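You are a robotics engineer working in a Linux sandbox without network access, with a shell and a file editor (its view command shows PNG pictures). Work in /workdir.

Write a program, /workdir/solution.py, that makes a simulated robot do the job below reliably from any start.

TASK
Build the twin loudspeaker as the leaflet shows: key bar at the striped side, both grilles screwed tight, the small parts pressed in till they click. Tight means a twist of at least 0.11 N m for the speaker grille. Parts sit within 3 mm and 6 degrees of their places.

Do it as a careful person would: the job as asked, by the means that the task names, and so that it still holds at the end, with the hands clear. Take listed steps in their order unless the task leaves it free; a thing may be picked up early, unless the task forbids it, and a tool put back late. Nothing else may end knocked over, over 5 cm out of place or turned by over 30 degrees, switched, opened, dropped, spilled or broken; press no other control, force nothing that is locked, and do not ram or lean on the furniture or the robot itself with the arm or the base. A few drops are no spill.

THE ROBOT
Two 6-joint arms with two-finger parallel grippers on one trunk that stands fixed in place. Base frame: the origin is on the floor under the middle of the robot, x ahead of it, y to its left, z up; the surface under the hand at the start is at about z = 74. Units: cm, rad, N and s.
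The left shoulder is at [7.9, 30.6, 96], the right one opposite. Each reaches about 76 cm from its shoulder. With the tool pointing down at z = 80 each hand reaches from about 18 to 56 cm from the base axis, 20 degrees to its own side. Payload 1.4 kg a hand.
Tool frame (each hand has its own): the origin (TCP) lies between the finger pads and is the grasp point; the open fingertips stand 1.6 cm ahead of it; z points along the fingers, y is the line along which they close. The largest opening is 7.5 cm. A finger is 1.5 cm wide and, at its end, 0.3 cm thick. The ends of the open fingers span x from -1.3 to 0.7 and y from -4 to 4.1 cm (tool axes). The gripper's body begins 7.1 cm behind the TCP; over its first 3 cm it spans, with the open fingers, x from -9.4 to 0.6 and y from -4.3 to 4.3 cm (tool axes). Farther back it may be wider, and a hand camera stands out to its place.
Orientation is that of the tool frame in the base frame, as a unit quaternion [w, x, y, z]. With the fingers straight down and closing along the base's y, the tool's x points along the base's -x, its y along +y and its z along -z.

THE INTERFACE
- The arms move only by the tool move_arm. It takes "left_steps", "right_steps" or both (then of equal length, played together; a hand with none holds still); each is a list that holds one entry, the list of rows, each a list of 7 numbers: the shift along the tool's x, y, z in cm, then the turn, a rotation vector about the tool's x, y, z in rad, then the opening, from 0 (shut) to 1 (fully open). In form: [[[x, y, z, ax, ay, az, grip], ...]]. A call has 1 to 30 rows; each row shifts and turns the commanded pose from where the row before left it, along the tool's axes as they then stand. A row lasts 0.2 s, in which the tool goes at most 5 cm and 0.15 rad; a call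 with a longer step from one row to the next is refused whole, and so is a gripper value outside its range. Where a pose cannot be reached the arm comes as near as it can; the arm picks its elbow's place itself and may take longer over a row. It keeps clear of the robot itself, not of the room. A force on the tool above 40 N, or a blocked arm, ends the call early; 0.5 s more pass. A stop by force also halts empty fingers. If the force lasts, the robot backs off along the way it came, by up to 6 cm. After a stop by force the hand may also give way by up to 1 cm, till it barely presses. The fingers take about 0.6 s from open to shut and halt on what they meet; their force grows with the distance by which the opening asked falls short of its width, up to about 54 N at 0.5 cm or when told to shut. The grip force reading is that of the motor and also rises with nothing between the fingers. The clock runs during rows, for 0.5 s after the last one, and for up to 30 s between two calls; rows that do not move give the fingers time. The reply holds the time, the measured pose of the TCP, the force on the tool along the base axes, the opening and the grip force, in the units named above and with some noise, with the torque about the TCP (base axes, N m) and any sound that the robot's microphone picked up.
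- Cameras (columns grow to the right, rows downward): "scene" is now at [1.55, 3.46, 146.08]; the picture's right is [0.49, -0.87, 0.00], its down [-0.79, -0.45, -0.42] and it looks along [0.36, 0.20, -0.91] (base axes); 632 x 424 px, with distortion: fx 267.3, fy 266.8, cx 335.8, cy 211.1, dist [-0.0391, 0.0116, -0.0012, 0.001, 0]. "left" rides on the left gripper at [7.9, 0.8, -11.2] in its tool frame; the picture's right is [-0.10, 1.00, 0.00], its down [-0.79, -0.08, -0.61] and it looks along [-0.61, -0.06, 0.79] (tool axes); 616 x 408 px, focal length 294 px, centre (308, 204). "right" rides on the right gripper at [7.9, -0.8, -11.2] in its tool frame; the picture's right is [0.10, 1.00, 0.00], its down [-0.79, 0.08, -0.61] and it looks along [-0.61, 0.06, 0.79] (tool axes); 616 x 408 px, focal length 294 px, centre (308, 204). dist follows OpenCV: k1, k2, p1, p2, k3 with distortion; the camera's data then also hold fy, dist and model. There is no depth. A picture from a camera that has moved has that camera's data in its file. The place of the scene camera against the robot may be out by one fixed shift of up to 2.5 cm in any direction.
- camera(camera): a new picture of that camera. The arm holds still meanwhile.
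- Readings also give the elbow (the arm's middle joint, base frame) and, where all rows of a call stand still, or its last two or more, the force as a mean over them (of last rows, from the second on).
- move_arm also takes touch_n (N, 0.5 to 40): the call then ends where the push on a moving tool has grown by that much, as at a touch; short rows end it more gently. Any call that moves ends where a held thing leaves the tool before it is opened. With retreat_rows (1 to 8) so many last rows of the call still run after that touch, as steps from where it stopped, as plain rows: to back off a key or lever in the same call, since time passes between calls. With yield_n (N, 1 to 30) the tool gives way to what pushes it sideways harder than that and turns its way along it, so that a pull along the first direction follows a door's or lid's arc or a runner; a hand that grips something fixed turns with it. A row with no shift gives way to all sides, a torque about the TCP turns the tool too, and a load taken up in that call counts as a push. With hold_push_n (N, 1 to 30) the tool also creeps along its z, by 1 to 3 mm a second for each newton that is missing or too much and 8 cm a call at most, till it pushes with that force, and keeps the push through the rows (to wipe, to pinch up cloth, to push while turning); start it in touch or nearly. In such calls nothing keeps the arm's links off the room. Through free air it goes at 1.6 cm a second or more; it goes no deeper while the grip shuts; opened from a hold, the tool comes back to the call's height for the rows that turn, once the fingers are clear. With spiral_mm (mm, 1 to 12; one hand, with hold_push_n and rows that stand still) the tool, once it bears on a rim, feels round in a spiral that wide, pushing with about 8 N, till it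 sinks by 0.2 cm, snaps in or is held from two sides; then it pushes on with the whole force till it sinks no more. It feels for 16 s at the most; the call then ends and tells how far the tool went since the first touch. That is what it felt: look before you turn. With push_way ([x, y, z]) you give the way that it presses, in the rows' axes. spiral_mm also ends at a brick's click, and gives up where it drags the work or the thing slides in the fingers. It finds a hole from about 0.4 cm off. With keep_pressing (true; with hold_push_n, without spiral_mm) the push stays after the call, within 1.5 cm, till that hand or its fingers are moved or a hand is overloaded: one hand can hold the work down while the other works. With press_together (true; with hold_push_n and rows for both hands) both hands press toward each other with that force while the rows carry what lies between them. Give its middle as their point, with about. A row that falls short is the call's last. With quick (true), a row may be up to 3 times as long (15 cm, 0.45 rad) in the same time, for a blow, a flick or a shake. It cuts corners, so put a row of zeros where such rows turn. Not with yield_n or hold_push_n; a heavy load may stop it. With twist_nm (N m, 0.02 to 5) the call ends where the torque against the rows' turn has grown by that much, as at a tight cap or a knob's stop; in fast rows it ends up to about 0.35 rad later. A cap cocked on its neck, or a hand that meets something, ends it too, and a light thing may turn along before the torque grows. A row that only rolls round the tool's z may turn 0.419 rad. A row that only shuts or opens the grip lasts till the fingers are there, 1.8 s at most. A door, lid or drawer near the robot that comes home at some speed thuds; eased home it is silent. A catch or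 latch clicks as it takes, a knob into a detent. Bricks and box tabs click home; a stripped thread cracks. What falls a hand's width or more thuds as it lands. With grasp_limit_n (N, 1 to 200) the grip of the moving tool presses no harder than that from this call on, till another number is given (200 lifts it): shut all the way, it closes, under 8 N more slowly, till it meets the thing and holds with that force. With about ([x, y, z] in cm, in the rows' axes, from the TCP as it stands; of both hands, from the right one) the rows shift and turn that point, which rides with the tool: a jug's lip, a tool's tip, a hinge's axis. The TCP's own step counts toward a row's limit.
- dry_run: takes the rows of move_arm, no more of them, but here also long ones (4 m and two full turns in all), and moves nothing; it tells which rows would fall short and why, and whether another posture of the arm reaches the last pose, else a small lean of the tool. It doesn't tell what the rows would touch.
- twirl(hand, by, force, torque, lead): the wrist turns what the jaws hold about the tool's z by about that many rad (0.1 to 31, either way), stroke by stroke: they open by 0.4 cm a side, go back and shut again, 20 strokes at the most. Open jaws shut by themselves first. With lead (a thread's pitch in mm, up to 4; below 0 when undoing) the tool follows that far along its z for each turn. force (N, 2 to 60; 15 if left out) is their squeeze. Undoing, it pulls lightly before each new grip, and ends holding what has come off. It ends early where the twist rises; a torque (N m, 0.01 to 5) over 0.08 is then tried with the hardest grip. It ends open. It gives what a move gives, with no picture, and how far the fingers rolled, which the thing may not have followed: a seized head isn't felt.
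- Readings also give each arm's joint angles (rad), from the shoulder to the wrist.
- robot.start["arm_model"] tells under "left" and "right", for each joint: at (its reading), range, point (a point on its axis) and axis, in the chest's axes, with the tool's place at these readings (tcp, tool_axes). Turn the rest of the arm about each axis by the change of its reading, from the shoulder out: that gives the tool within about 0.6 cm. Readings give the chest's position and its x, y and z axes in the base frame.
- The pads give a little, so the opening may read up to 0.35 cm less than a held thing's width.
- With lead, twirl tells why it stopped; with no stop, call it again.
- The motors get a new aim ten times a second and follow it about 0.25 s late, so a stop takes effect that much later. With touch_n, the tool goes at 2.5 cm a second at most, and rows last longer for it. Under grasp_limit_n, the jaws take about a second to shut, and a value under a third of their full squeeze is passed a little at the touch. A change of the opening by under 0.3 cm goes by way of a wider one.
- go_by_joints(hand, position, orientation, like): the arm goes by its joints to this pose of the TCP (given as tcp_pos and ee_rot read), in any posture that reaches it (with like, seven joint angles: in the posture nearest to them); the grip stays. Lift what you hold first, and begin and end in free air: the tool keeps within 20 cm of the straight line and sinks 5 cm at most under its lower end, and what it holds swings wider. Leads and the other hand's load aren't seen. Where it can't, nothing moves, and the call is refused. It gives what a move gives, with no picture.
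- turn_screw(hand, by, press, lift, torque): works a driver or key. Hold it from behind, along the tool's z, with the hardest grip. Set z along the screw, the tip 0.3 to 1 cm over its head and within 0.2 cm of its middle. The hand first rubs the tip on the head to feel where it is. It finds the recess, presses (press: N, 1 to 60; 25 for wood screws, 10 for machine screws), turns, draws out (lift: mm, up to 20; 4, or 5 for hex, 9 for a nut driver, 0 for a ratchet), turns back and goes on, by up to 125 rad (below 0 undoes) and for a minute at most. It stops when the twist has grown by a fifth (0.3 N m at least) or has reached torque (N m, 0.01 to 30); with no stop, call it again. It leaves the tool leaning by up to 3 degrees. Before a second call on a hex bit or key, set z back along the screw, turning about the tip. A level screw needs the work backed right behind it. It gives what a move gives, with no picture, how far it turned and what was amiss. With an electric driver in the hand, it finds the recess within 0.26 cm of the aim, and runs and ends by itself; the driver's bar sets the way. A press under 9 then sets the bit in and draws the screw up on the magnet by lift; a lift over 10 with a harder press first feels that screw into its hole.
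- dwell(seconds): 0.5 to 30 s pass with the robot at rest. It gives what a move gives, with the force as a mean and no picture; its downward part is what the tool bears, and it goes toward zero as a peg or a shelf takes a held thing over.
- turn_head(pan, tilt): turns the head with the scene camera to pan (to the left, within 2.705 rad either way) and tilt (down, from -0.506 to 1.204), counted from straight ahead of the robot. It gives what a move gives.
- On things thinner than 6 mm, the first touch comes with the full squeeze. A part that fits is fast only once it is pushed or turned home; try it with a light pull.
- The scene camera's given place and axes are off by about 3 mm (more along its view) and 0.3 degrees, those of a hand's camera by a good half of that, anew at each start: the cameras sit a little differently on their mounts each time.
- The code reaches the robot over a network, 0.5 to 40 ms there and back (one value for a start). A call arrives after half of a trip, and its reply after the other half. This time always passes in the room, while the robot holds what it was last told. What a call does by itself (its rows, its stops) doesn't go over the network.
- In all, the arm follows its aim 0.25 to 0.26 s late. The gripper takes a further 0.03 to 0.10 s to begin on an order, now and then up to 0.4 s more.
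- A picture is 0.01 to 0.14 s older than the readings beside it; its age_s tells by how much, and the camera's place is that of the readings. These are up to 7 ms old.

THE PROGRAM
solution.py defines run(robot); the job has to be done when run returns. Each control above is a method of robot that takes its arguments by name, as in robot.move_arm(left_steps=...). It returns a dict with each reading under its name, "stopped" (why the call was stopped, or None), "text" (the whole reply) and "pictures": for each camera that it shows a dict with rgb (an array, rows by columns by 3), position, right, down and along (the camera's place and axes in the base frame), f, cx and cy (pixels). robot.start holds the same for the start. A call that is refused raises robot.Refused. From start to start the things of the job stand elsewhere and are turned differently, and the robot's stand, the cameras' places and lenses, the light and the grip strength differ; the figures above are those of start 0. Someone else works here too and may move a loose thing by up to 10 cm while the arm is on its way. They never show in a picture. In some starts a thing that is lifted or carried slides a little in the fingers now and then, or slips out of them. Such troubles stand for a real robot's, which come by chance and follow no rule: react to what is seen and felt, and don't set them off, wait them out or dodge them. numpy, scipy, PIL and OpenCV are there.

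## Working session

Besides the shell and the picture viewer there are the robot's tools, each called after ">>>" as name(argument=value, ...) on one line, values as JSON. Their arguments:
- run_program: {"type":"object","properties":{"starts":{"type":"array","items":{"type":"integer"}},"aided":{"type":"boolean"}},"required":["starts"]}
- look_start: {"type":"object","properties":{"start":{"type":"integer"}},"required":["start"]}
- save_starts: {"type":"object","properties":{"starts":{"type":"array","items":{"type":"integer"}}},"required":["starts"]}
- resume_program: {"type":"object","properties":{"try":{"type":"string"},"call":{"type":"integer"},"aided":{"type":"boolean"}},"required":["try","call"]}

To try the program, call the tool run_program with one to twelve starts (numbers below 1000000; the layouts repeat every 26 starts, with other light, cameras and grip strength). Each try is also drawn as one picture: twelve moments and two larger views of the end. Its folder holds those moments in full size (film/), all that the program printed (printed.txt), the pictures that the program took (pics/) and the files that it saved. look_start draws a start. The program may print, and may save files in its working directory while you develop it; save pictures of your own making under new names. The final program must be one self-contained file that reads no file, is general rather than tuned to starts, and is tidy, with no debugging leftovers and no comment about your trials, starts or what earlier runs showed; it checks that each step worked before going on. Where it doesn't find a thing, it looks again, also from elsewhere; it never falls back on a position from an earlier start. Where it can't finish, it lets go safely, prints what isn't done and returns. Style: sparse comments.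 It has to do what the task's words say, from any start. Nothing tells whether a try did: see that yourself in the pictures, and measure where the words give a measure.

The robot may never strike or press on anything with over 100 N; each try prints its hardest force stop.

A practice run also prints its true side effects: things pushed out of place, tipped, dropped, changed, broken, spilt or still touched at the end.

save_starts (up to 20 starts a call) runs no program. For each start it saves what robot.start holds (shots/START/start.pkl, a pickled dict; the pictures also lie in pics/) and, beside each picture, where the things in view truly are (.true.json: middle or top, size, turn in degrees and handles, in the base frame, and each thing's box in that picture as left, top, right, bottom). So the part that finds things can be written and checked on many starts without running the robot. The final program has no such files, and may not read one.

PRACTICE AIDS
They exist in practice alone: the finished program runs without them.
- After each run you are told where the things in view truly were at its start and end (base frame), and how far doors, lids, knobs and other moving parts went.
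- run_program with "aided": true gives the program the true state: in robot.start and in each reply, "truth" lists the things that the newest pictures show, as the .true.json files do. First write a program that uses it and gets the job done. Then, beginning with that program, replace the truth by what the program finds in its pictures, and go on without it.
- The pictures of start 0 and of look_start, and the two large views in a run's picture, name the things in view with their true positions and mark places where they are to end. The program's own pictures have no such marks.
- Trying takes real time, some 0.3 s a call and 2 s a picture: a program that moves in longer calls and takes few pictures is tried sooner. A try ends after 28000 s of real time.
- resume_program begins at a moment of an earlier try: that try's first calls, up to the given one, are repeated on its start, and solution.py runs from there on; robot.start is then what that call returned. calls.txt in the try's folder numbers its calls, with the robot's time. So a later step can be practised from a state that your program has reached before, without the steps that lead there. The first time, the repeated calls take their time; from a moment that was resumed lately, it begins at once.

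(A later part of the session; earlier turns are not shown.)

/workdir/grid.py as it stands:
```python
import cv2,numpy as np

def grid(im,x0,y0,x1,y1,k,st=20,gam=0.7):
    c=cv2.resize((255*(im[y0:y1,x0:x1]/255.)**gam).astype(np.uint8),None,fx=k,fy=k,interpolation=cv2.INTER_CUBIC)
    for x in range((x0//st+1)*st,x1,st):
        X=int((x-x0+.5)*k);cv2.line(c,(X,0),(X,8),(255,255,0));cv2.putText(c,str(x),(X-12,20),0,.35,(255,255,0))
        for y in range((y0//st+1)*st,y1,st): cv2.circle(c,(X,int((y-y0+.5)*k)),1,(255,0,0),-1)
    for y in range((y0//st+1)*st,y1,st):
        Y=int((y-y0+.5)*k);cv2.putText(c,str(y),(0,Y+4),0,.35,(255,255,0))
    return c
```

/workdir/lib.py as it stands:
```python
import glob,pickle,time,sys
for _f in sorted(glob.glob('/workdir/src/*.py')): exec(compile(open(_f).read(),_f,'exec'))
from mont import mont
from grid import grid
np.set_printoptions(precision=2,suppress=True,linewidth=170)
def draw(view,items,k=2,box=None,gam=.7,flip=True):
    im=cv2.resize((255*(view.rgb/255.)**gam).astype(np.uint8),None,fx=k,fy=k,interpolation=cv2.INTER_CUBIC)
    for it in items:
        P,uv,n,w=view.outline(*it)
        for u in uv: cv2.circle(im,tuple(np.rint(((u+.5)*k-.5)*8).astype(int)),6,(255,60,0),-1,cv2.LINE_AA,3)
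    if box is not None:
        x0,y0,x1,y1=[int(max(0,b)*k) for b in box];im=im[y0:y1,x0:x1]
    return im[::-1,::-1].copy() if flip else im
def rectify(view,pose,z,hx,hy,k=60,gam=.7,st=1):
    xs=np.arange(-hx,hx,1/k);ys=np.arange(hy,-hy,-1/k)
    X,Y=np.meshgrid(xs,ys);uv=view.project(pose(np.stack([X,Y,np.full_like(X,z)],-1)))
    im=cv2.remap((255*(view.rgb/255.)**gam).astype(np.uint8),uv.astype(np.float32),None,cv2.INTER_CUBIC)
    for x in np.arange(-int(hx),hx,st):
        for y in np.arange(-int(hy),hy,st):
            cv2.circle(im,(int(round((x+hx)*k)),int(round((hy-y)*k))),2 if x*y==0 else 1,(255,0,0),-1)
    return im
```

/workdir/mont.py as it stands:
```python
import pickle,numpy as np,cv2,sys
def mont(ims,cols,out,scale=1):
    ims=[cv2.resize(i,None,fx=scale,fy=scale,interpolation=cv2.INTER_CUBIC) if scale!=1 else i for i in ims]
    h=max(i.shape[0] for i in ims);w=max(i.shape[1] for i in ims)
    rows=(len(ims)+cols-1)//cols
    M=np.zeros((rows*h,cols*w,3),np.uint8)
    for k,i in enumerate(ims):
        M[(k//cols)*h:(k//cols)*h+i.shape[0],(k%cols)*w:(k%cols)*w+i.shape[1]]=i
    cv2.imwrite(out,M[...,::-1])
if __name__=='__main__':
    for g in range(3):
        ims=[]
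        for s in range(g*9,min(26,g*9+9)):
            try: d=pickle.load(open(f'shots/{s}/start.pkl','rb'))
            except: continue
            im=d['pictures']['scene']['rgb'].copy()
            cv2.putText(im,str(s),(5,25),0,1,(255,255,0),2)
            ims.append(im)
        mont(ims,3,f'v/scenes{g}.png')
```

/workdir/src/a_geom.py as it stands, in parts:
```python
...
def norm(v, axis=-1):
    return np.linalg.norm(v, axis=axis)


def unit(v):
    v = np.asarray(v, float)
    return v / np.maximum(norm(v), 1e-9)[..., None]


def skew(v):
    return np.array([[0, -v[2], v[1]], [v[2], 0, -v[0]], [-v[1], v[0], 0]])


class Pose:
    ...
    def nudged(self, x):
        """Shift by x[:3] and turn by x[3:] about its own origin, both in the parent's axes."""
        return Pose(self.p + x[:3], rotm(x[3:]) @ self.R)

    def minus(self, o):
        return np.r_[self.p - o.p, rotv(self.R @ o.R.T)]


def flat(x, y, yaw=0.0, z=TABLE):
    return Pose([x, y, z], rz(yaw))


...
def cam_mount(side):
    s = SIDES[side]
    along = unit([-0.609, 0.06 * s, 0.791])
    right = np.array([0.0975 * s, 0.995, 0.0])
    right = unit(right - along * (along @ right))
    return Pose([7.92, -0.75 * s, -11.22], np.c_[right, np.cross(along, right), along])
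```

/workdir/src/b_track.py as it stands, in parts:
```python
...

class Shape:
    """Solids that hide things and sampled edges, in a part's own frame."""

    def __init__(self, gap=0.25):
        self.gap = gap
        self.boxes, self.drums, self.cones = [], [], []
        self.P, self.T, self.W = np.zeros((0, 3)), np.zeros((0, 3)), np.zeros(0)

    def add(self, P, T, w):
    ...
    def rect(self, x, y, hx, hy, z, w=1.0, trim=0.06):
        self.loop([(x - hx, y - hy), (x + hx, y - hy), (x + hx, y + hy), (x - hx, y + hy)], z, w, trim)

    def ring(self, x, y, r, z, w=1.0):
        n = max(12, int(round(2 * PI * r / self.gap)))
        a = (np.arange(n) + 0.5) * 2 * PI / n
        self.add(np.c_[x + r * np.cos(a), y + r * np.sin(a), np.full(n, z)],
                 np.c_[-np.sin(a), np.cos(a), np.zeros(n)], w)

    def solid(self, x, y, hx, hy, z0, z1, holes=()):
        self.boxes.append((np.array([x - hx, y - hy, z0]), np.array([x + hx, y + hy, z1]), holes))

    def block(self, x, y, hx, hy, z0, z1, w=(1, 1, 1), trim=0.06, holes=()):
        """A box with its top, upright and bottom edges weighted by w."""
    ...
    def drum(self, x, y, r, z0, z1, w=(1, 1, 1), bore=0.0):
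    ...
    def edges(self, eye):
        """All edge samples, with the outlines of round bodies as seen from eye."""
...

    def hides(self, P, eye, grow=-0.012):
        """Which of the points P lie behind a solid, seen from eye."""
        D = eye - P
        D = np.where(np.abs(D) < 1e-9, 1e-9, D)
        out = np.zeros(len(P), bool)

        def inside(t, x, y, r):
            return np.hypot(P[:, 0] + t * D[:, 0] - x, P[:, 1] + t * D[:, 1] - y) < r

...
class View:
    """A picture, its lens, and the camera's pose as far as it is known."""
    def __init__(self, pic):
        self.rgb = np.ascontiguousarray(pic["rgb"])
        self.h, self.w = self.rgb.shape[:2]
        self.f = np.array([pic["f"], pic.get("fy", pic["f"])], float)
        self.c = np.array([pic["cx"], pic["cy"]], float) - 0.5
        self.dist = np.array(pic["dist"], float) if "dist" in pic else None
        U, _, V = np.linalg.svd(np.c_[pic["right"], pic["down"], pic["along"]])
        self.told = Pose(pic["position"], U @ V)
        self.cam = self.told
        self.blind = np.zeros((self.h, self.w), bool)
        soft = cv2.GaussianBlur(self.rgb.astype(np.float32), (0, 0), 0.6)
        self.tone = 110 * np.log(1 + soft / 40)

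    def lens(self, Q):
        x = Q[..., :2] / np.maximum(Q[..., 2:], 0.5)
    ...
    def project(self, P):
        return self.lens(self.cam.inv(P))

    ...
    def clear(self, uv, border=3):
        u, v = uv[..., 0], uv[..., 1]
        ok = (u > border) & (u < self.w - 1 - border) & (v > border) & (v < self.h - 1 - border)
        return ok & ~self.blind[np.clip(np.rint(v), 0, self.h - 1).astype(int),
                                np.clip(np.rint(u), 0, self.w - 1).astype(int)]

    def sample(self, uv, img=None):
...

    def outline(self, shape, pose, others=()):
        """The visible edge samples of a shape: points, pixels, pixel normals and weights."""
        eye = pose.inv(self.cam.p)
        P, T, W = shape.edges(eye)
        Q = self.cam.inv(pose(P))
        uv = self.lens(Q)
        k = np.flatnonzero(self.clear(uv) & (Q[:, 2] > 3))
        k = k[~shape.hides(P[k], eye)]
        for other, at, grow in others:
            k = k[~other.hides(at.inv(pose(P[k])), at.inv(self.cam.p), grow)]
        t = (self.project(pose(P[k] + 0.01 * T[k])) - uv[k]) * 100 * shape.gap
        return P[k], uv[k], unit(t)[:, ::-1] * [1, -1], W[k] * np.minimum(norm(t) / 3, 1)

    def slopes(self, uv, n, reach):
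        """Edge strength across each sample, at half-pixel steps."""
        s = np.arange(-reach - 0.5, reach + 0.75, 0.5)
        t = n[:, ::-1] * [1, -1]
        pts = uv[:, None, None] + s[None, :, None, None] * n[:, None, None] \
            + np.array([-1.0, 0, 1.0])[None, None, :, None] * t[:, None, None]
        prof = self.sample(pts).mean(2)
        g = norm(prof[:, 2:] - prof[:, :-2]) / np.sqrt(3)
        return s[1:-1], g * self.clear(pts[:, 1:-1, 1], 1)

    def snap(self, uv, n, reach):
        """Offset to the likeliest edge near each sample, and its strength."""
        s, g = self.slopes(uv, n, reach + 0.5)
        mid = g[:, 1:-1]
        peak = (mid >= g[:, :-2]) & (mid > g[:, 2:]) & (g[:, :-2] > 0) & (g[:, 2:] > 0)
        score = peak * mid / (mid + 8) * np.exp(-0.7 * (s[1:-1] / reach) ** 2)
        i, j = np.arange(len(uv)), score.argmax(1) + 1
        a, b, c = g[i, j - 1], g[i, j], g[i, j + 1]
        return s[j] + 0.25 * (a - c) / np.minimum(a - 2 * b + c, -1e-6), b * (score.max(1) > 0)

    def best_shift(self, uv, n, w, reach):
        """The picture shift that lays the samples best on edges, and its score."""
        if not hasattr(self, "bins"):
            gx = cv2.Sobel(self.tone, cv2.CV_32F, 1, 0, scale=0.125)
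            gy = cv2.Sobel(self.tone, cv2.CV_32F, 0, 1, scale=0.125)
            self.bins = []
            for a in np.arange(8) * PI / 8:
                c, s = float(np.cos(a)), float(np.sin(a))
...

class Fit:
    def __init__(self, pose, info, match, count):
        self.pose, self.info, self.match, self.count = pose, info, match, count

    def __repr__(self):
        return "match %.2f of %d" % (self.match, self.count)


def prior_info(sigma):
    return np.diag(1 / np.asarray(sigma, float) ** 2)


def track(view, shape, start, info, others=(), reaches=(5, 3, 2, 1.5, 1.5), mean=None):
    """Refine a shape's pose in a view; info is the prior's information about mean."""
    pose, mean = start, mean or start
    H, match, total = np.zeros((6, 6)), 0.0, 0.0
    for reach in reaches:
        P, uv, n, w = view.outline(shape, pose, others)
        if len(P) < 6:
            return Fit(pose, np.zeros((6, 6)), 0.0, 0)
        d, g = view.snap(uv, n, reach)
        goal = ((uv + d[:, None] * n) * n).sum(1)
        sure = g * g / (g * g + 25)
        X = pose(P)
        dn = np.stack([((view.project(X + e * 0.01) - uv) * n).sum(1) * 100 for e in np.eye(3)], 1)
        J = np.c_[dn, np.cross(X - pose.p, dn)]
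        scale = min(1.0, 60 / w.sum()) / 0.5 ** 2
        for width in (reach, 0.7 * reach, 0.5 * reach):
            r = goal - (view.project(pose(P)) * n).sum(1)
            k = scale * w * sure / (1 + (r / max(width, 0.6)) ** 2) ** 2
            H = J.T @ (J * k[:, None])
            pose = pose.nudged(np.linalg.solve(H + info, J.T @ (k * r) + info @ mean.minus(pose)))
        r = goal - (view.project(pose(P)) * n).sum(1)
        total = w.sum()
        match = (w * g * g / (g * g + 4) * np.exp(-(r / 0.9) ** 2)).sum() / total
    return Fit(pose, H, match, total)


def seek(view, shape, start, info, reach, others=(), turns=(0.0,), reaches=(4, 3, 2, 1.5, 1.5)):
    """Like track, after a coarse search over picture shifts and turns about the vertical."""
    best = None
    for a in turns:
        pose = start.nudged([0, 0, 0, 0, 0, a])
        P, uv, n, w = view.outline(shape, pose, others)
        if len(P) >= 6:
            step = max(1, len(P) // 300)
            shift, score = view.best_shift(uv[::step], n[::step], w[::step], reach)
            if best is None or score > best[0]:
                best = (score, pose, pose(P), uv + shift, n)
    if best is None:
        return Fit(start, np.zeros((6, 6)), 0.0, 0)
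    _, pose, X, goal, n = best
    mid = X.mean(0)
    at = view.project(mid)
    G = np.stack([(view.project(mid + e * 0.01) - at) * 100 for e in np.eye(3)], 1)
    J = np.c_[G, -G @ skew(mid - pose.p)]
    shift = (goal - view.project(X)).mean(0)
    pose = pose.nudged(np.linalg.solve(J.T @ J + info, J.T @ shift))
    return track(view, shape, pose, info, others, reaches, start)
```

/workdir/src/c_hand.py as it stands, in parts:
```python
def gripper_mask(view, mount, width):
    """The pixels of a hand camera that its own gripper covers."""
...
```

View /workdir/v/a.png

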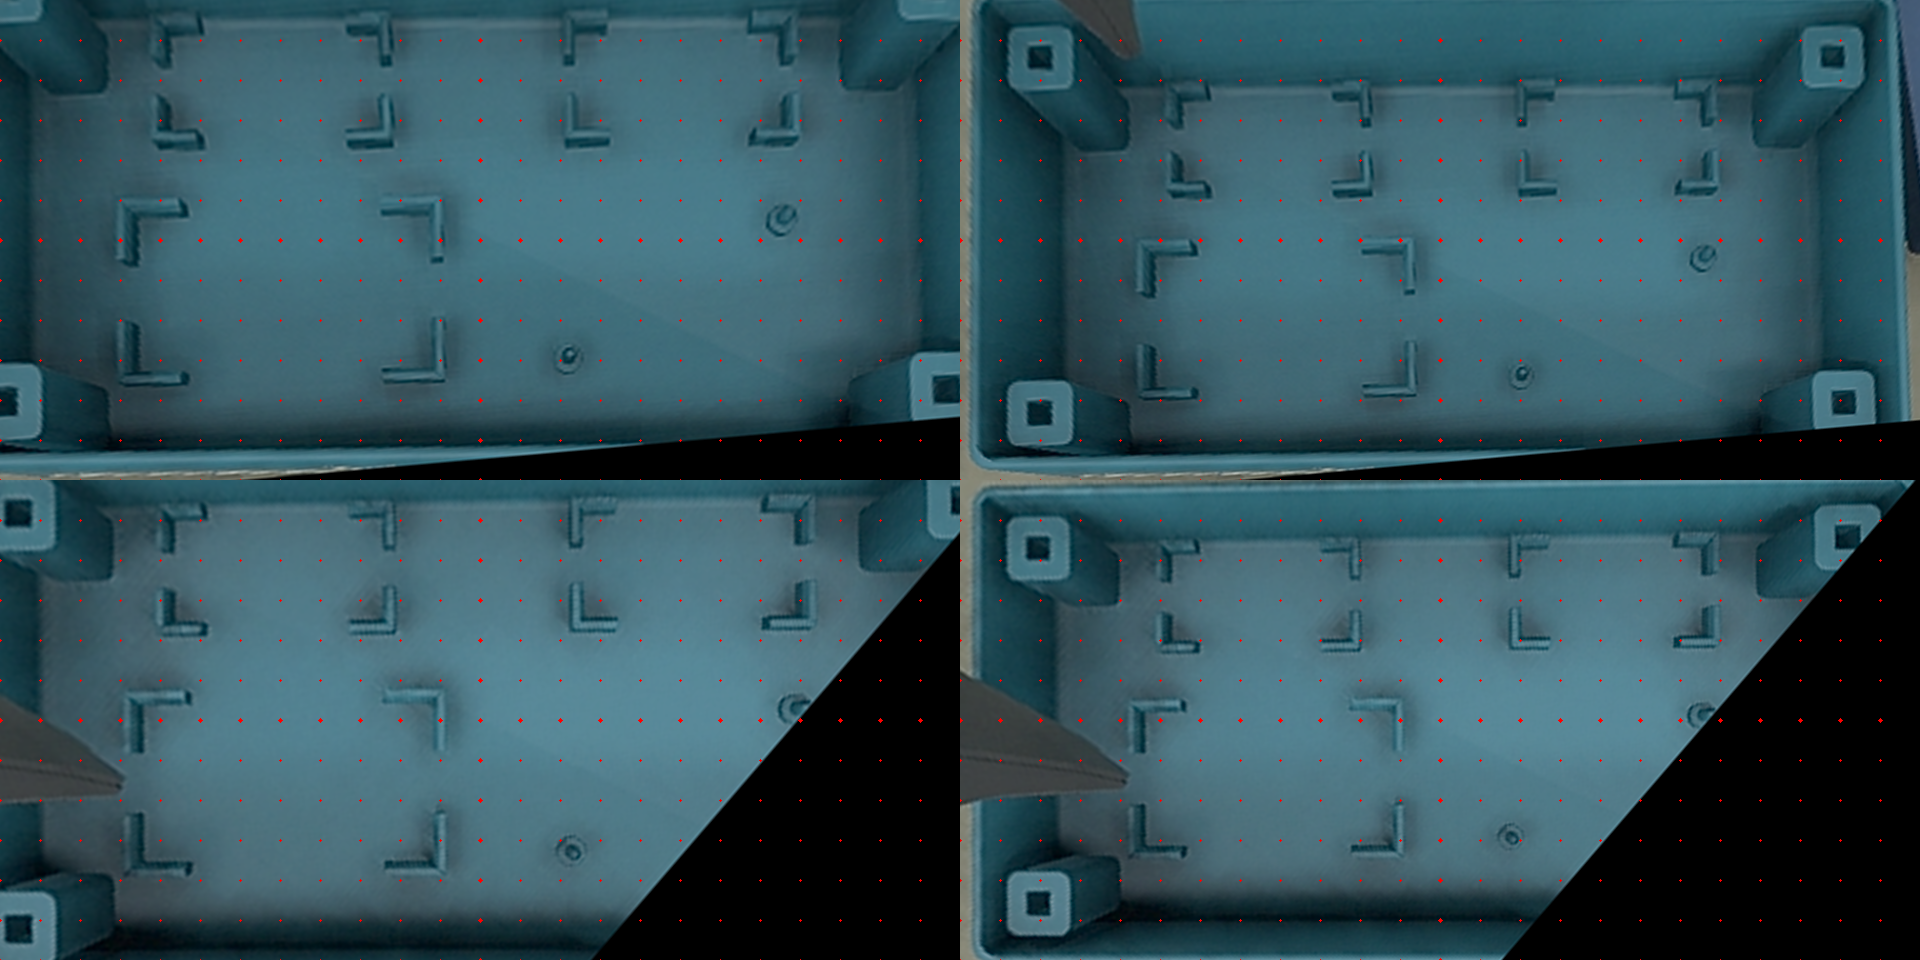

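```bash
cd /workdir; cat >> lib.py <<'E'
def bundle(make,th,views,poses,free,reaches=(4,3,2,2,1.5,1.5),psig=(1,1,1,.1,.1,.1),tsig=.2,others=None):
    th=dict(th);th0=dict(th);poses=list(poses);p0=list(poses);m=len(free)
    for reach in reaches:
        S=make(**th);D=[make(**{**th,k:th[k]+1e-5}) for k in free]
        N=m+6*len(views);H=np.zeros((N,N));b=np.zeros(N);rs=[]
        for i,(v,pose) in enumerate(zip(views,poses)):
            eye=pose.inv(v.cam.p);PA=S.edges(eye)[0]
            P,uv,n,w=v.outline(S,pose,others[i] if others else ())
            from scipy.spatial import cKDTree
            idx=cKDTree(PA).query(P)[1]
            d,g=v.snap(uv,n,reach);X=pose(P)
            dn=np.stack([((v.project(X+e*.01)-uv)*n).sum(1)*100 for e in np.eye(3)],1)
            J=np.zeros((len(P),N));J[:,m+6*i:m+6*i+6]=np.c_[dn,np.cross(X-pose.p,dn)]
            for j,Sd in enumerate(D):
                Pd=Sd.edges(eye)[0]
                if len(Pd)==len(PA): J[:,j]=((((Pd-PA)[idx]*1e5)@pose.R.T)*dn).sum(1)
            k=w*g*g/(g*g+25)/(1+(d/max(.5*reach,.6))**2)**2/.25
            H+=J.T@(J*k[:,None]);b+=J.T@(k*d);rs.append((w*g*g/(g*g+4)*np.exp(-(d/.9)**2)).sum()/w.sum())
            I=prior_info(psig);H[m+6*i:m+6*i+6,m+6*i:m+6*i+6]+=I;b[m+6*i:m+6*i+6]+=I@p0[i].minus(pose)
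        for j,k in enumerate(free): H[j,j]+=1/tsig**2;b[j]+=(th0[k]-th[k])/tsig**2
        x=np.linalg.solve(H,b)
        for j,k in enumerate(free): th[k]+=x[j]
        poses=[p.nudged(x[m+6*i:m+6*i+6]) for i,p in enumerate(poses)]
    sd=np.sqrt(np.diag(np.linalg.inv(H)))
    print('match',np.array(rs));print(', '.join(f'{k}={th[k]:.3f}({sd[j]:.3f})' for j,k in enumerate(free)))
    return th,poses
def hview(r,side,w=7.5):
    v=View(r['pictures'][side]);v.blind=gripper_mask(v,cam_mount(side),w);return v
E
cat > fit_case.py <<'E'
from lib import *
def case(hx,hy,t,fl,px,py,pz,ph,hh,gx,gy,ga,gb,gz,gt,bx,by,ba,bb,bz,ax,ay,adx,ady,az,ar):
    S=Shape()
    for s in (1,-1):
        S.solid(0,s*(hy-t/2),hx,t/2,0,5);S.solid(s*(hx-t/2),0,t/2,hy,0,5)
    S.rect(0,0,hx,hy,5,1,.4);S.rect(0,0,hx-t,hy-t,5,.7,.3);S.rect(0,0,hx,hy,0,.7,.4);S.rect(0,0,hx-t,hy-t,fl,.3)
    for a in (1,-1):
        for b in (1,-1):
            S.block(a*px,b*py,ph,ph,fl,pz,(1,0,0),.25);S.rect(a*px,b*py,hh,hh,pz,1.5,.05)
            for x,y,u,v,z,l in ((gx,gy,ga,gb,gz,.8),(-gx,gy,ga,gb,gz,.8),(bx,by,ba,bb,bz,1.3)):
                S.block(x+a*(u+gt),y+b*(v-l/2+gt),gt,l/2+gt,fl,z,(.7,0,0),.1);S.block(x+a*(u-l/2+gt),y+b*(v+gt),l/2+gt,gt,fl,z,(.7,0,0),.1)
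        S.drum(ax+a*adx,ay+a*ady,ar,fl,az,(1,0,1))
    return S
th=dict(hx=11.3,hy=5.77,t=.25,fl=.3,px=10,py=4.5,pz=4.6,ph=.78,hh=.3,gx=5.05,gy=3.9,ga=2.6,gb=1.3,gz=.8,gt=.12,bx=-4.9,by=-1.3,ba=3.65,bb=1.95,bz=.8,ax=4.9,ay=-1.3,adx=2.7,ady=1.7,az=.6,ar=.33)
def baffle(hx,hy,t,px,py,pr,cx,cy,ro,ri,rb,cz,ty,tr,uy,ur,kx,ky,ka,kb,kz,b0,b1,b2,b3,br,r1,r2,by):
    S=Shape()
    holes=[(s*cx,cy,rb) for s in (1,-1)]+[(0,ty,tr),(0,uy,ur)]+[(a*px,b*py,pr) for a in (1,-1) for b in (1,-1)]
    S.block(0,0,hx,hy,0,t,(1,0,1),.2,holes)
    for x,y,r in holes: S.ring(x,y,r,t);S.ring(x,y,r,0)
    for s in (1,-1): S.drum(s*cx,cy,ro,t,cz,(.7,0,.5),ri);S.ring(s*cx,cy,ri,cz,.7)
    S.block(kx,ky,ka,kb,t,kz,(.7,0,.5),.3)
    for b in (b0,b1,b2,b3): S.ring(b,by,br,kz,1.5)
    for b in (b0,b1,b2): S.ring(b,by,r1,kz);S.ring(b,by,r2,kz)
    return S
tb=dict(hx=10.95,hy=5.45,t=.4,px=10,py=4.5,pr=.33,cx=6,cy=1.5,ro=2.55,ri=2.25,rb=2.0,cz=1.0,ty=3.3,tr=1.0,uy=-.4,ur=1.0,kx=0,ky=-3.9,ka=6.5,kb=1.2,kz=1.4,b0=-5,b1=-2.2,b2=.6,b3=4.6,br=.35,r1=.75,r2=.92,by=-3.9)
if __name__=='__main__':
    o2=pickle.load(open('runs/006_start0/out.pkl','rb'))
    S0=Shape();S0.block(0,0,11.3,5.8,0,5,(1,1,.5),.4)
    V=[];PP=[]
    for i in range(26,34):
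        v=hview(o2[i][2],'left');p0=flat(40.6,34,np.radians(-96))
        f=seek(v,case(**th),p0,prior_info([1,1,1,.1,.1,.1]),45,turns=np.radians([-6,-3,0,3,6]),reaches=(6,5,4,4,3,3,2,2))
        V.append(v);PP.append(f.pose)
    t,PP=bundle(case,th,V,PP,[k for k in th if k!='hx'],(3,3,2,2,2,1.5,1.5,1.5))
    for p in PP: print(p.minus(p0)*[1,1,1,57,57,57])
    ims=[draw(V[i],[(case(**t),PP[i])],2.3,(100,0,500,210)) for i in (1,3)]
    V=[];PP=[]
    for i in range(20,26):
        v=hview(o2[i][2],'left');p0=flat(37,60.2,np.radians(-93))
        S0=Shape();S0.block(0,0,10.95,5.45,0,.4)
        f=seek(v,S0,p0,prior_info([1,1,1,.1,.1,.1]),45,turns=np.radians([-6,-3,0,3,6]),reaches=(6,5,4,4,3,3,2,2))
        V.append(v);PP.append(f.pose);print(f,f.pose.minus(p0)*[1,1,1,57,57,57])
    ims+=[rectify(V[i],PP[i],z,11.5,6,40) for i,z in ((4,1.4),(0,.4))]
    mont(ims,2,'v/a.png')
E
python3 fit_case.py
```

```text
match [0.83 0.71 0.83 0.68 0.76 0.78 0.85 0.83]
hy=5.775(0.002), t=0.229(0.002), fl=0.468(0.010), px=9.928(0.005), py=4.398(0.003), pz=4.418(0.006), ph=0.796(0.003), hh=0.291(0.003), gx=4.955(0.006), gy=3.854(0.007), ga=2.581(0.005), gb=1.349(0.005), gz=0.952(0.018), gt=0.103(0.002), bx=-4.828(0.006), by=-1.315(0.004), ba=3.677(0.006), bb=1.984(0.005), bz=0.771(0.018), ax=4.872(0.006), ay=-1.311(0.005), adx=2.702(0.006), ady=1.719(0.005), az=0.514(0.025), ar=0.321(0.004)
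[-0.03 -0.46 -0.14 -1.12  0.6   2.39]
[ 0.1  -0.48 -0.41 -2.23  0.51  1.47]
[-0.58 -0.22 -0.05 -0.01  1.15  2.39]
[ 0.01 -0.3  -0.01 -0.6   4.06  2.8 ]
[ 0.22 -0.26 -0.06 -0.92  0.96  2.41]
[-0.47 -0.1  -0.28 -1.15  1.18  2.39]
[ 0.33  0.04  0.07 -1.2   1.14  2.71]
[-0.58  0.16 -0.46 -0.92  1.05  2.39]
match 0.98 of 223 [ 0.56 -0.2   0.33 -0.38  0.2   2.93]
match 0.79 of 209 [ 0.42  0.02  0.22 -2.05 -1.15  1.01]
match 0.98 of 156 [ 0.39  0.42  0.35 -0.13  0.23  3.32]
match 0.98 of 165 [ 0.04 -0.26  0.09 -0.55  0.55  2.96]
match 0.74 of 173 [ 0.45  1.68  0.44 -0.7  -1.28  3.14]
match 0.98 of 159 [-0.21 -0.04 -0.01 -0.18 -0.03  3.01]
```

View /workdir/v/a.png

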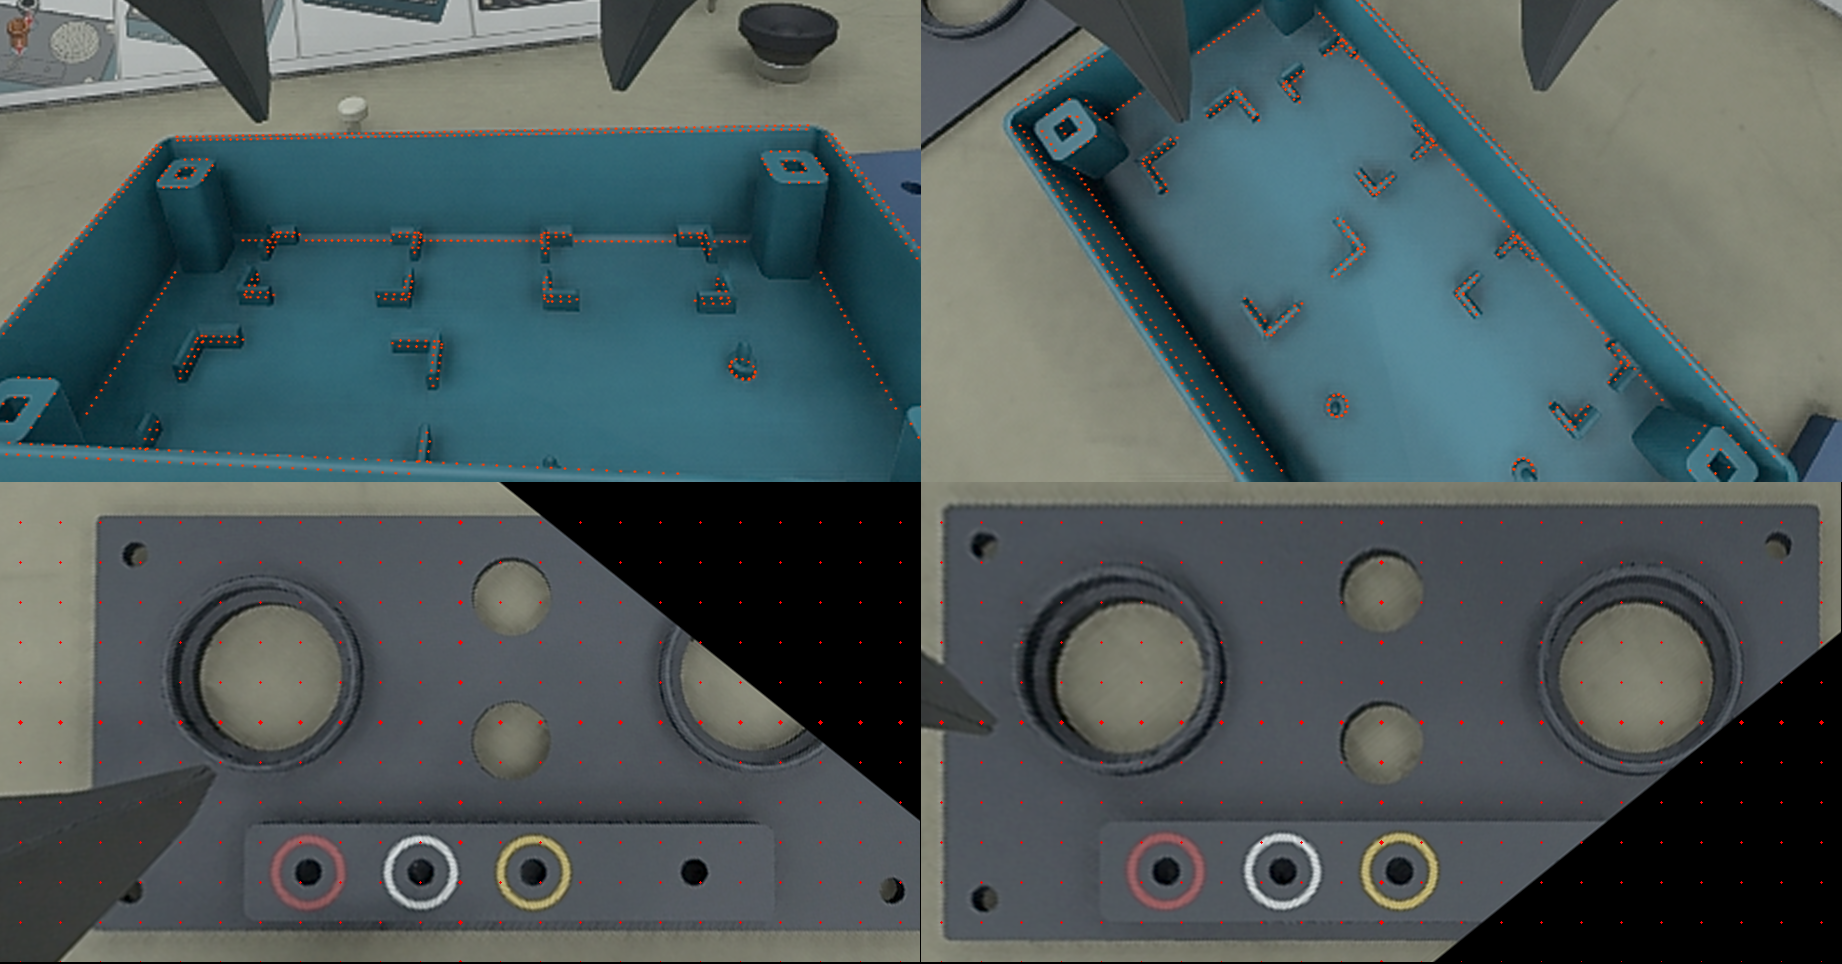

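```bash
cd /workdir; python3 - <<'E'
s=open('src/b_track.py').read()
a=s.index('class Shape:');b=s.index('    def hides(')
s=s[:a]+'''ANY, LIGHT, DARK, TEAL, RED, BLUE, GREEN, YELLOW, GREY = range(9)
CUES = unit([(0, 0, 0), (1, 1, 1), (-1, -1, -1), (-1, 0.35, 0.65), (1, -0.6, -0.4), (-0.7, -0.3, 1),
             (-0.8, 1, -0.2), (0.6, 0.4, -1), (1, -0.5, -0.5)])


class Shape:
    """Solids that hide things and sampled edges, in a part's own frame.

    An edge has the part's material on its left. Its cues tell how that side differs from the other:
    one for when the wall under the edge faces the camera, one for when it faces away."""

    def __init__(self, gap=0.25):
        self.gap = gap
        self.boxes, self.drums, self.cones = [], [], []
        self.E = np.zeros((0, 9))
        self.pen(1)

    def pen(self, weight, facing=ANY, away=None):
        self.ink = [weight, facing, facing if away is None else away]
        return self

    def add(self, P, T):
        self.E = np.r_[self.E, np.c_[P, T, np.tile(self.ink, (len(P), 1))]]
        return self

    def line(self, a, b, trim=0.06):
        a, b = np.array(a, float), np.array(b, float)
        d, t = norm(b - a) - 2 * trim, unit(b - a)
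        n = max(1, int(round(d / self.gap)))
        return self.add(a + t * (trim + (np.arange(n)[:, None] + 0.5) * d / n), np.tile(t, (n, 1)))

    def rect(self, x, y, hx, hy, z, trim=0.06, hole=False):
        xy = [(x - hx, y - hy), (x + hx, y - hy), (x + hx, y + hy), (x - hx, y + hy)][::-1 if hole else 1]
        for a, b in zip(xy, xy[1:] + xy[:1]):
            self.line([*a, z], [*b, z], trim)
        return self

    def uprights(self, x, y, hx, hy, z0, z1):
        for a, b in ((1, 1), (1, -1), (-1, 1), (-1, -1)):
            self.line([x + a * hx, y + b * hy, z0], [x + a * hx, y + b * hy, z1])
        return self

    def ring(self, x, y, r, z, hole=False):
        n = max(12, int(round(2 * PI * r / self.gap)))
        a = (np.arange(n) + 0.5) * 2 * PI / n
        return self.add(np.c_[x + r * np.cos(a), y + r * np.sin(a), np.full(n, z)],
                        np.c_[-np.sin(a), np.cos(a), np.zeros(n)] * (-1 if hole else 1))

    def flank(self, x, y, r0, z0, r1, z1):
        self.cones.append((x, y, r0, z0, r1, z1, self.ink))
        return self

    def box(self, x, y, hx, hy, z0, z1, holes=()):
        self.boxes.append((np.array([x - hx, y - hy, z0]), np.array([x + hx, y + hy, z1]), holes))
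        return self

    def drum(self, x, y, r, z0, z1, bore=0.0):
        self.drums.append((x, y, r, z0, z1, bore))
        return self

    def include(self, other, pose, edges=True):
        """Take in another shape that stands upright, turned by a multiple of a right angle."""
        for lo, hi, holes in other.boxes:
            a, b = pose(lo), pose(hi)
            holes = [(*pose([x, y, 0])[:2], r) for x, y, r in holes]
            self.boxes.append((np.minimum(a, b), np.maximum(a, b), holes))
        h = pose.p[2]
        self.drums += [(*pose([x, y, 0])[:2], r, z0 + h, z1 + h, b) for x, y, r, z0, z1, b in other.drums]
        if edges:
            self.cones += [(*pose([x, y, 0])[:2], r0, z0 + h, r1, z1 + h, i) for x, y, r0, z0, r1, z1, i in other.cones]
            self.E = np.r_[self.E, np.c_[pose(other.E[:, :3]), other.E[:, 3:6] @ pose.R.T, other.E[:, 6:]]]
        return self

    def edges(self, eye):
        """Points, tangents, weights and cues of all samples, with the outlines of round bodies seen from eye."""
        rows = [self.E]
        for x, y, r0, z0, r1, z1, ink in self.cones:
            d = np.hypot(eye[0] - x, eye[1] - y)
            c = (r0 * (z1 - z0) + (r1 - r0) * (eye[2] - z0)) / max(d * (z1 - z0), 1e-6)
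            if abs(c) < 0.95:
                n = max(2, int(round(np.hypot(z1 - z0, r1 - r0) / self.gap)))
                u = ((np.arange(n) + 0.5) / n)[:, None]
                for s in (1, -1):
                    a = np.arctan2(eye[1] - y, eye[0] - x) + s * np.arccos(c)
                    lo = np.array([x + r0 * np.cos(a), y + r0 * np.sin(a), z0])
                    hi = np.array([x + r1 * np.cos(a), y + r1 * np.sin(a), z1])
                    rows.append(np.c_[lo + u * (hi - lo), np.tile([*(s * unit(hi - lo)), *ink], (n, 1))])
        E = np.concatenate(rows)
        facing = (np.cross(E[:, 3:6], UP) * (eye - E[:, :3])).sum(1) > 0.3
        return E[:, :3], E[:, 3:6], E[:, 6], np.where(facing, E[:, 7], E[:, 8]).astype(int)

'''+s[b:]
a=s.index('    def outline(');b=s.index('class Fit:')
s=s[:a]+'''    def outline(self, shape, pose, others=()):
        """The visible edge samples of a shape: points, pixels, inward pixel normals, weights and cues."""
        eye = pose.inv(self.cam.p)
        P, T, W, C = shape.edges(eye)
        Q = self.cam.inv(pose(P))
        uv = self.lens(Q)
        k = np.flatnonzero(self.clear(uv) & (Q[:, 2] > 3))
        k = k[~shape.hides(P[k], eye)]
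        for other, at, grow in others:
            k = k[~other.hides(at.inv(pose(P[k])), at.inv(self.cam.p), grow)]
        t = (self.project(pose(P[k] + 0.01 * T[k])) - uv[k]) * 100 * shape.gap
        return P[k], uv[k], unit(t)[:, ::-1] * [1, -1], W[k] * np.minimum(norm(t) / 3, 1), C[k]

    def snap(self, uv, n, cue, reach):
        """Offset to the likeliest edge near each sample, and its strength."""
        s = np.arange(-reach - 1, reach + 1.25, 0.5)
        t = n[:, ::-1] * [1, -1]
        pts = uv[:, None, None] + s[None, :, None, None] * n[:, None, None] \\
            + np.array([-1.0, 0, 1.0])[None, None, :, None] * t[:, None, None]
        prof = self.sample(pts).mean(2)
        step = (prof[:, 2:] - prof[:, :-2]) / np.sqrt(3)
        g = np.where(cue[:, None] == ANY, norm(step), (step * CUES[cue][:, None]).sum(2))
        ok = self.clear(pts[:, 1:-1, 1], 1)
        mid = g[:, 1:-1]
        peak = (mid >= g[:, :-2]) & (mid > g[:, 2:]) & (mid > 0) & ok[:, :-2] & ok[:, 2:]
        score = peak * mid / (np.abs(mid) + 8) * np.exp(-0.7 * (s[2:-2] / reach) ** 2)
        i, j = np.arange(len(uv)), score.argmax(1) + 1
        a, b, c = g[i, j - 1], g[i, j], g[i, j + 1]
        found = score.max(1) > 0
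        return found * (s[j + 1] + 0.25 * (a - c) / np.minimum(a - 2 * b + c, -1e-6)), b * found

    def shift_scores(self, uv, n, w, cue, reach):
        """How well the samples lie on edges, for every picture shift up to reach."""
        r = int(min(reach, 79))
        if self.slope is None:
            self.slope = [np.pad(cv2.Sobel(self.tone, cv2.CV_32F, i, 1 - i, scale=0.125 / 3 ** 0.5)
                                 * ~self.blind[..., None], ((80, 80), (80, 80), (0, 0))) for i in (1, 0)]
        px = np.rint(uv).astype(int) + 80
        lo, hi = px.min(0) - r, px.max(0) + r + 1
        gx, gy = (g[lo[1]:hi[1], lo[0]:hi[0]] for g in self.slope)
        way = np.rint(np.arctan2(n[:, 1], n[:, 0]) / (PI / 8)).astype(int) % np.where(cue == ANY, 8, 16)
        total = np.zeros((2 * r + 1, 2 * r + 1), np.float32)
        for c in set(cue):
            ax, ay = (gx, gy) if c == ANY else (g @ CUES[c].astype(np.float32) for g in (gx, gy))
            for k in set(way[cue == c]):
                co, si = float(np.cos(k * PI / 8)), float(np.sin(k * PI / 8))
                across, along = ax * co + ay * si, ay * co - ax * si
                g = (across ** 2 - along ** 2).sum(2) if c == ANY else across * np.abs(across) - along ** 2
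                g = np.maximum(g, 0)
                g = cv2.GaussianBlur(g / (g + 6), (0, 0), 0.8)
                pick = (cue == c) & (way == k)
                for (u, v), wk in zip(px[pick] - lo, w[pick]):
                    total += wk * g[v - r:v + r + 1, u - r:u + r + 1]
        return total / max(w.sum(), 1e-6)


'''+s[b:]
s=s.replace("        self.tone = 110 * np.log(1 + soft / 40)\n","        self.tone = 110 * np.log(1 + soft / 40)\n        self.slope = None\n")
s=s.replace("P, uv, n, w = view.outline(shape, pose, others)\n        if len(P) < 6","P, uv, n, w, cue = view.outline(shape, pose, others)\n        if len(P) < 6").replace("view.snap(uv, n, reach)","view.snap(uv, n, cue, reach)")
a=s.index('def seek(')
s=s[:a]+'''def seek(view, shape, start, info, reach, others=(), turns=(0.0,), reaches=(5, 4, 3, 2, 1.5, 1.5), tries=3):
    """Like track, after a coarse search over picture shifts and turns about the vertical."""
    found = []
    for a in turns:
        pose = start.nudged([0, 0, 0, 0, 0, a])
        P, uv, n, w, cue = view.outline(shape, pose, others)
        if len(P) < 6:
            continue
        k = slice(None, None, max(1, len(P) // 300))
        score = view.shift_scores(uv[k], n[k], w[k], cue[k], reach)
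        peaks = np.argwhere(score == ndimage.maximum_filter(score, 5))
        for v, u in peaks[np.argsort(-score[tuple(peaks.T)])[:tries]]:
            found.append((score[v, u], pose, pose(P).mean(0), np.array([u, v]) - len(score) // 2))
    best = Fit(start, np.zeros((6, 6)), 0.0, 0)
    for _, pose, mid, shift in sorted(found, key=lambda f: -f[0])[:tries]:
        at = view.project(mid)
        G = np.stack([(view.project(mid + e * 0.01) - at) * 100 for e in np.eye(3)], 1)
        J = np.c_[G, -G @ skew(mid - pose.p)]
        pose = pose.nudged(np.linalg.solve(J.T @ J + info, J.T @ shift))
        fit = track(view, shape, pose, info, others, reaches, start)
        if fit.match > best.match:
            best = fit
    return best
'''
open('src/b_track.py','w').write(s)
s=open('lib.py').read()
s=s.replace("P,uv,n,w=","P,uv,n,w,cue=").replace("v.snap(uv,n,reach)","v.snap(uv,n,cue,reach)")
open('lib.py','w').write(s)
E
cat > fit_case.py <<'E'
from lib import *
def case(hx,hy,t,fl,px,py,pz,ph,hh,gx,gy,ga,gb,gz,gt,bx,by,ba,bb,bz,ax,ay,adx,ady,az,ar,rz_=5.0):
    S=Shape()
    for s in (1,-1):
        S.box(0,s*(hy-t/2),hx,t/2,0,5);S.box(s*(hx-t/2),0,t/2,hy,0,5)
    S.pen(1,LIGHT,TEAL).rect(0,0,hx,hy,5,.4).pen(.7,LIGHT).rect(0,0,hx-t,hy-t,5,.3,True).pen(1,TEAL).rect(0,0,hx,hy,0,.4)
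    for a in (1,-1):
        for b in (1,-1):
            S.box(a*px,b*py,ph,ph,fl,pz).pen(1,LIGHT).rect(a*px,b*py,ph,ph,pz,.25).pen(1.5,LIGHT).rect(a*px,b*py,hh,hh,pz,.05,True)
            S.pen(.7,LIGHT)
            for x,y,u,v,z,l in ((gx,gy,ga,gb,gz,.8),(-gx,gy,ga,gb,gz,.8),(bx,by,ba,bb,bz,1.3)):
                for args in ((x+a*(u+gt),y+b*(v-l/2+gt),gt,l/2+gt),(x+a*(u-l/2+gt),y+b*(v+gt),l/2+gt,gt)):
                    S.box(*args,fl,z).rect(*args,z,.1)
        S.ring(ax+a*adx,ay+a*ady,ar,az)
    return S
th=dict(hx=11.3,hy=5.775,t=.23,fl=.3,px=9.93,py=4.4,pz=4.42,ph=.8,hh=.3,gx=4.955,gy=3.85,ga=2.6,gb=1.33,gz=.9,gt=.11,bx=-4.83,by=-1.3,ba=3.67,bb=1.98,bz=.9,ax=4.87,ay=-1.3,adx=2.7,ady=1.7,az=.55,ar=.33)
def baffle(hx,hy,t,px,py,pr,cx,cy,ro,ri,rb,cz,ty,tr,uy,ur,kx,ky,ka,kb,kz,b0,b1,b2,b3,br,r1,r2,by):
    S=Shape()
    holes=[(s*cx,cy,rb) for s in (1,-1)]+[(0,ty,tr),(0,uy,ur)]+[(a*px,b*py,pr) for a in (1,-1) for b in (1,-1)]
    S.box(0,0,hx,hy,0,t,holes).pen(1,LIGHT,DARK).rect(0,0,hx,hy,t,.2).pen(1,DARK).rect(0,0,hx,hy,0,.2)
    for x,y,r in holes: S.pen(1,LIGHT,DARK).ring(x,y,r,t,True).pen(1,DARK).ring(x,y,r,0,True)
    S.pen(.6,LIGHT)
    for s in (1,-1): S.drum(s*cx,cy,ro,t,cz,ri).ring(s*cx,cy,ro,cz).ring(s*cx,cy,ri,cz,True)
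    S.box(kx,ky,ka,kb,t,kz).rect(kx,ky,ka,kb,kz,.3).pen(1.5,LIGHT)
    for b in (b0,b1,b2,b3): S.ring(b,by,br,kz,True)
    S.pen(1,LIGHT)
    for b in (b0,b1,b2): S.ring(b,by,r1,kz,True).ring(b,by,r2,kz)
    return S
tb=dict(hx=10.95,hy=5.45,t=.4,px=9.9,py=4.4,pr=.33,cx=6.3,cy=1.15,ro=2.5,ri=2.25,rb=1.95,cz=1.0,ty=3.3,tr=1.0,uy=-.5,ur=1.0,kx=0,ky=-3.9,ka=6.6,kb=1.25,kz=1.4,b0=-5.1,b1=-2.3,b2=.5,b3=4.6,br=.33,r1=.72,r2=.92,by=-3.9)
if __name__=='__main__':
    o2=pickle.load(open('runs/006_start0/out.pkl','rb'))
    ims=[]
    for make,t0,rng,p0,show in ((case,th,range(26,34),flat(40.6,34,np.radians(-96)),(1,3)),(baffle,tb,range(20,26),flat(37,60.2,np.radians(-93)),(1,4))):
      for rep in range(2):
        V=[];PP=[]
        for i in rng:
            v=hview(o2[i][2],'left');t1=time.time()
            f=seek(v,make(**t0),p0,prior_info([1,1,1,.04,.04,.1]),35,turns=np.radians([-6,-3,0,3,6]),reaches=(6,5,4,4,3,3,2,2))
            V.append(v);PP.append(f.pose)
        t0,PP=bundle(make,t0,V,PP,[k for k in t0 if k not in('hx','fl')],(3,3,2,2,2,1.5,1.5,1.5))
      for p in PP: print(p.minus(p0)*[1,1,1,57,57,57])
      ims+=[draw(V[i],[(make(**t0),PP[i])],2.3,(100,0,500,210)) for i in show]
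    print(time.time()-t1)
    mont(ims,2,'v/a.png')
E
python3 fit_case.py
```

```text
match [0.81 0.72 0.84 0.89 0.79 0.82 0.87 0.79]
hy=5.795(0.002), t=0.225(0.002), px=9.928(0.005), py=4.416(0.003), pz=4.424(0.006), ph=0.797(0.002), hh=0.291(0.003), gx=4.986(0.006), gy=3.798(0.007), ga=2.675(0.005), gb=1.374(0.004), gz=1.312(0.014), gt=0.087(0.002), bx=-4.815(0.006), by=-1.401(0.004), ba=3.713(0.005), bb=2.052(0.004), bz=1.302(0.019), ax=4.820(0.010), ay=-1.399(0.011), adx=2.706(0.009), ady=1.706(0.011), az=0.842(0.028), ar=0.291(0.008)
match [0.82 0.73 0.85 0.9  0.79 0.82 0.88 0.8 ]
hy=5.795(0.002), t=0.225(0.002), px=9.928(0.005), py=4.416(0.003), pz=4.424(0.006), ph=0.797(0.002), hh=0.291(0.003), gx=5.013(0.005), gy=3.801(0.007), ga=2.704(0.004), gb=1.381(0.004), gz=1.321(0.014), gt=0.087(0.002), bx=-4.812(0.006), by=-1.402(0.004), ba=3.712(0.005), bb=2.052(0.004), bz=1.314(0.018), ax=4.818(0.010), ay=-1.401(0.011), adx=2.705(0.009), ady=1.704(0.011), az=0.851(0.028), ar=0.290(0.008)
[-0.06 -0.46 -0.16 -1.14  1.12  2.37]
[ 0.1  -0.48 -0.42 -2.2   0.67  1.47]
[-0.54 -0.22 -0.08 -0.45  0.89  2.47]
[ 0.06 -0.29  0.18 -0.67  1.41  2.91]
[ 0.24 -0.17 -0.16 -0.87  0.66  2.43]
[-0.46 -0.18 -0.36 -0.86  0.95  2.38]
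[ 0.34  0.08 -0.02 -1.25  1.19  2.72]
[-0.55  0.14 -0.5  -0.73  0.8   2.34]
match [0.85 0.87 0.84 0.91 0.87 0.87]
hy=5.442(0.002), t=0.464(0.006), px=9.910(0.008), py=4.407(0.007), pr=0.320(0.006), cx=6.406(0.003), cy=1.198(0.003), ro=2.496(0.003), ri=2.313(0.003), rb=1.957(0.002), cz=0.906(0.008), ty=3.306(0.005), tr=1.031(0.003), uy=-0.498(0.004), ur=1.032(0.003), kx=-0.001(0.010), ky=-3.801(0.003), ka=6.596(0.010), kb=1.203(0.002), kz=1.380(0.008), b0=-5.008(0.006), b1=-2.203(0.004), b2=0.601(0.004), b3=4.603(0.006), br=0.318(0.002), r1=0.723(0.002), r2=0.909(0.002), by=-3.800(0.003)
match [0.85 0.87 0.84 0.91 0.87 0.87]
hy=5.442(0.002), t=0.464(0.006), px=9.910(0.008), py=4.407(0.007), pr=0.320(0.006), cx=6.407(0.003), cy=1.198(0.003), ro=2.496(0.003), ri=2.313(0.003), rb=1.957(0.002), cz=0.906(0.008), ty=3.306(0.005), tr=1.031(0.003), uy=-0.498(0.004), ur=1.032(0.003), kx=-0.001(0.010), ky=-3.801(0.003), ka=6.596(0.010), kb=1.203(0.002), kz=1.380(0.008), b0=-5.008(0.006), b1=-2.203(0.004), b2=0.601(0.004), b3=4.603(0.006), br=0.318(0.002), r1=0.723(0.002), r2=0.909(0.002), by=-3.800(0.003)
[ 0.56 -0.2   0.28 -0.42  0.    2.94]
[ 0.57 -0.11  0.08 -1.04 -0.66  2.17]
[ 0.39  0.41  0.32 -0.2   0.21  3.34]
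[ 0.03 -0.25  0.05 -0.54  0.32  2.97]
[ 0.48  0.46  0.45 -0.7   0.33  3.14]
[-0.2  -0.02 -0.04 -0.18 -0.01  3.01]
1.6449944972991943
```

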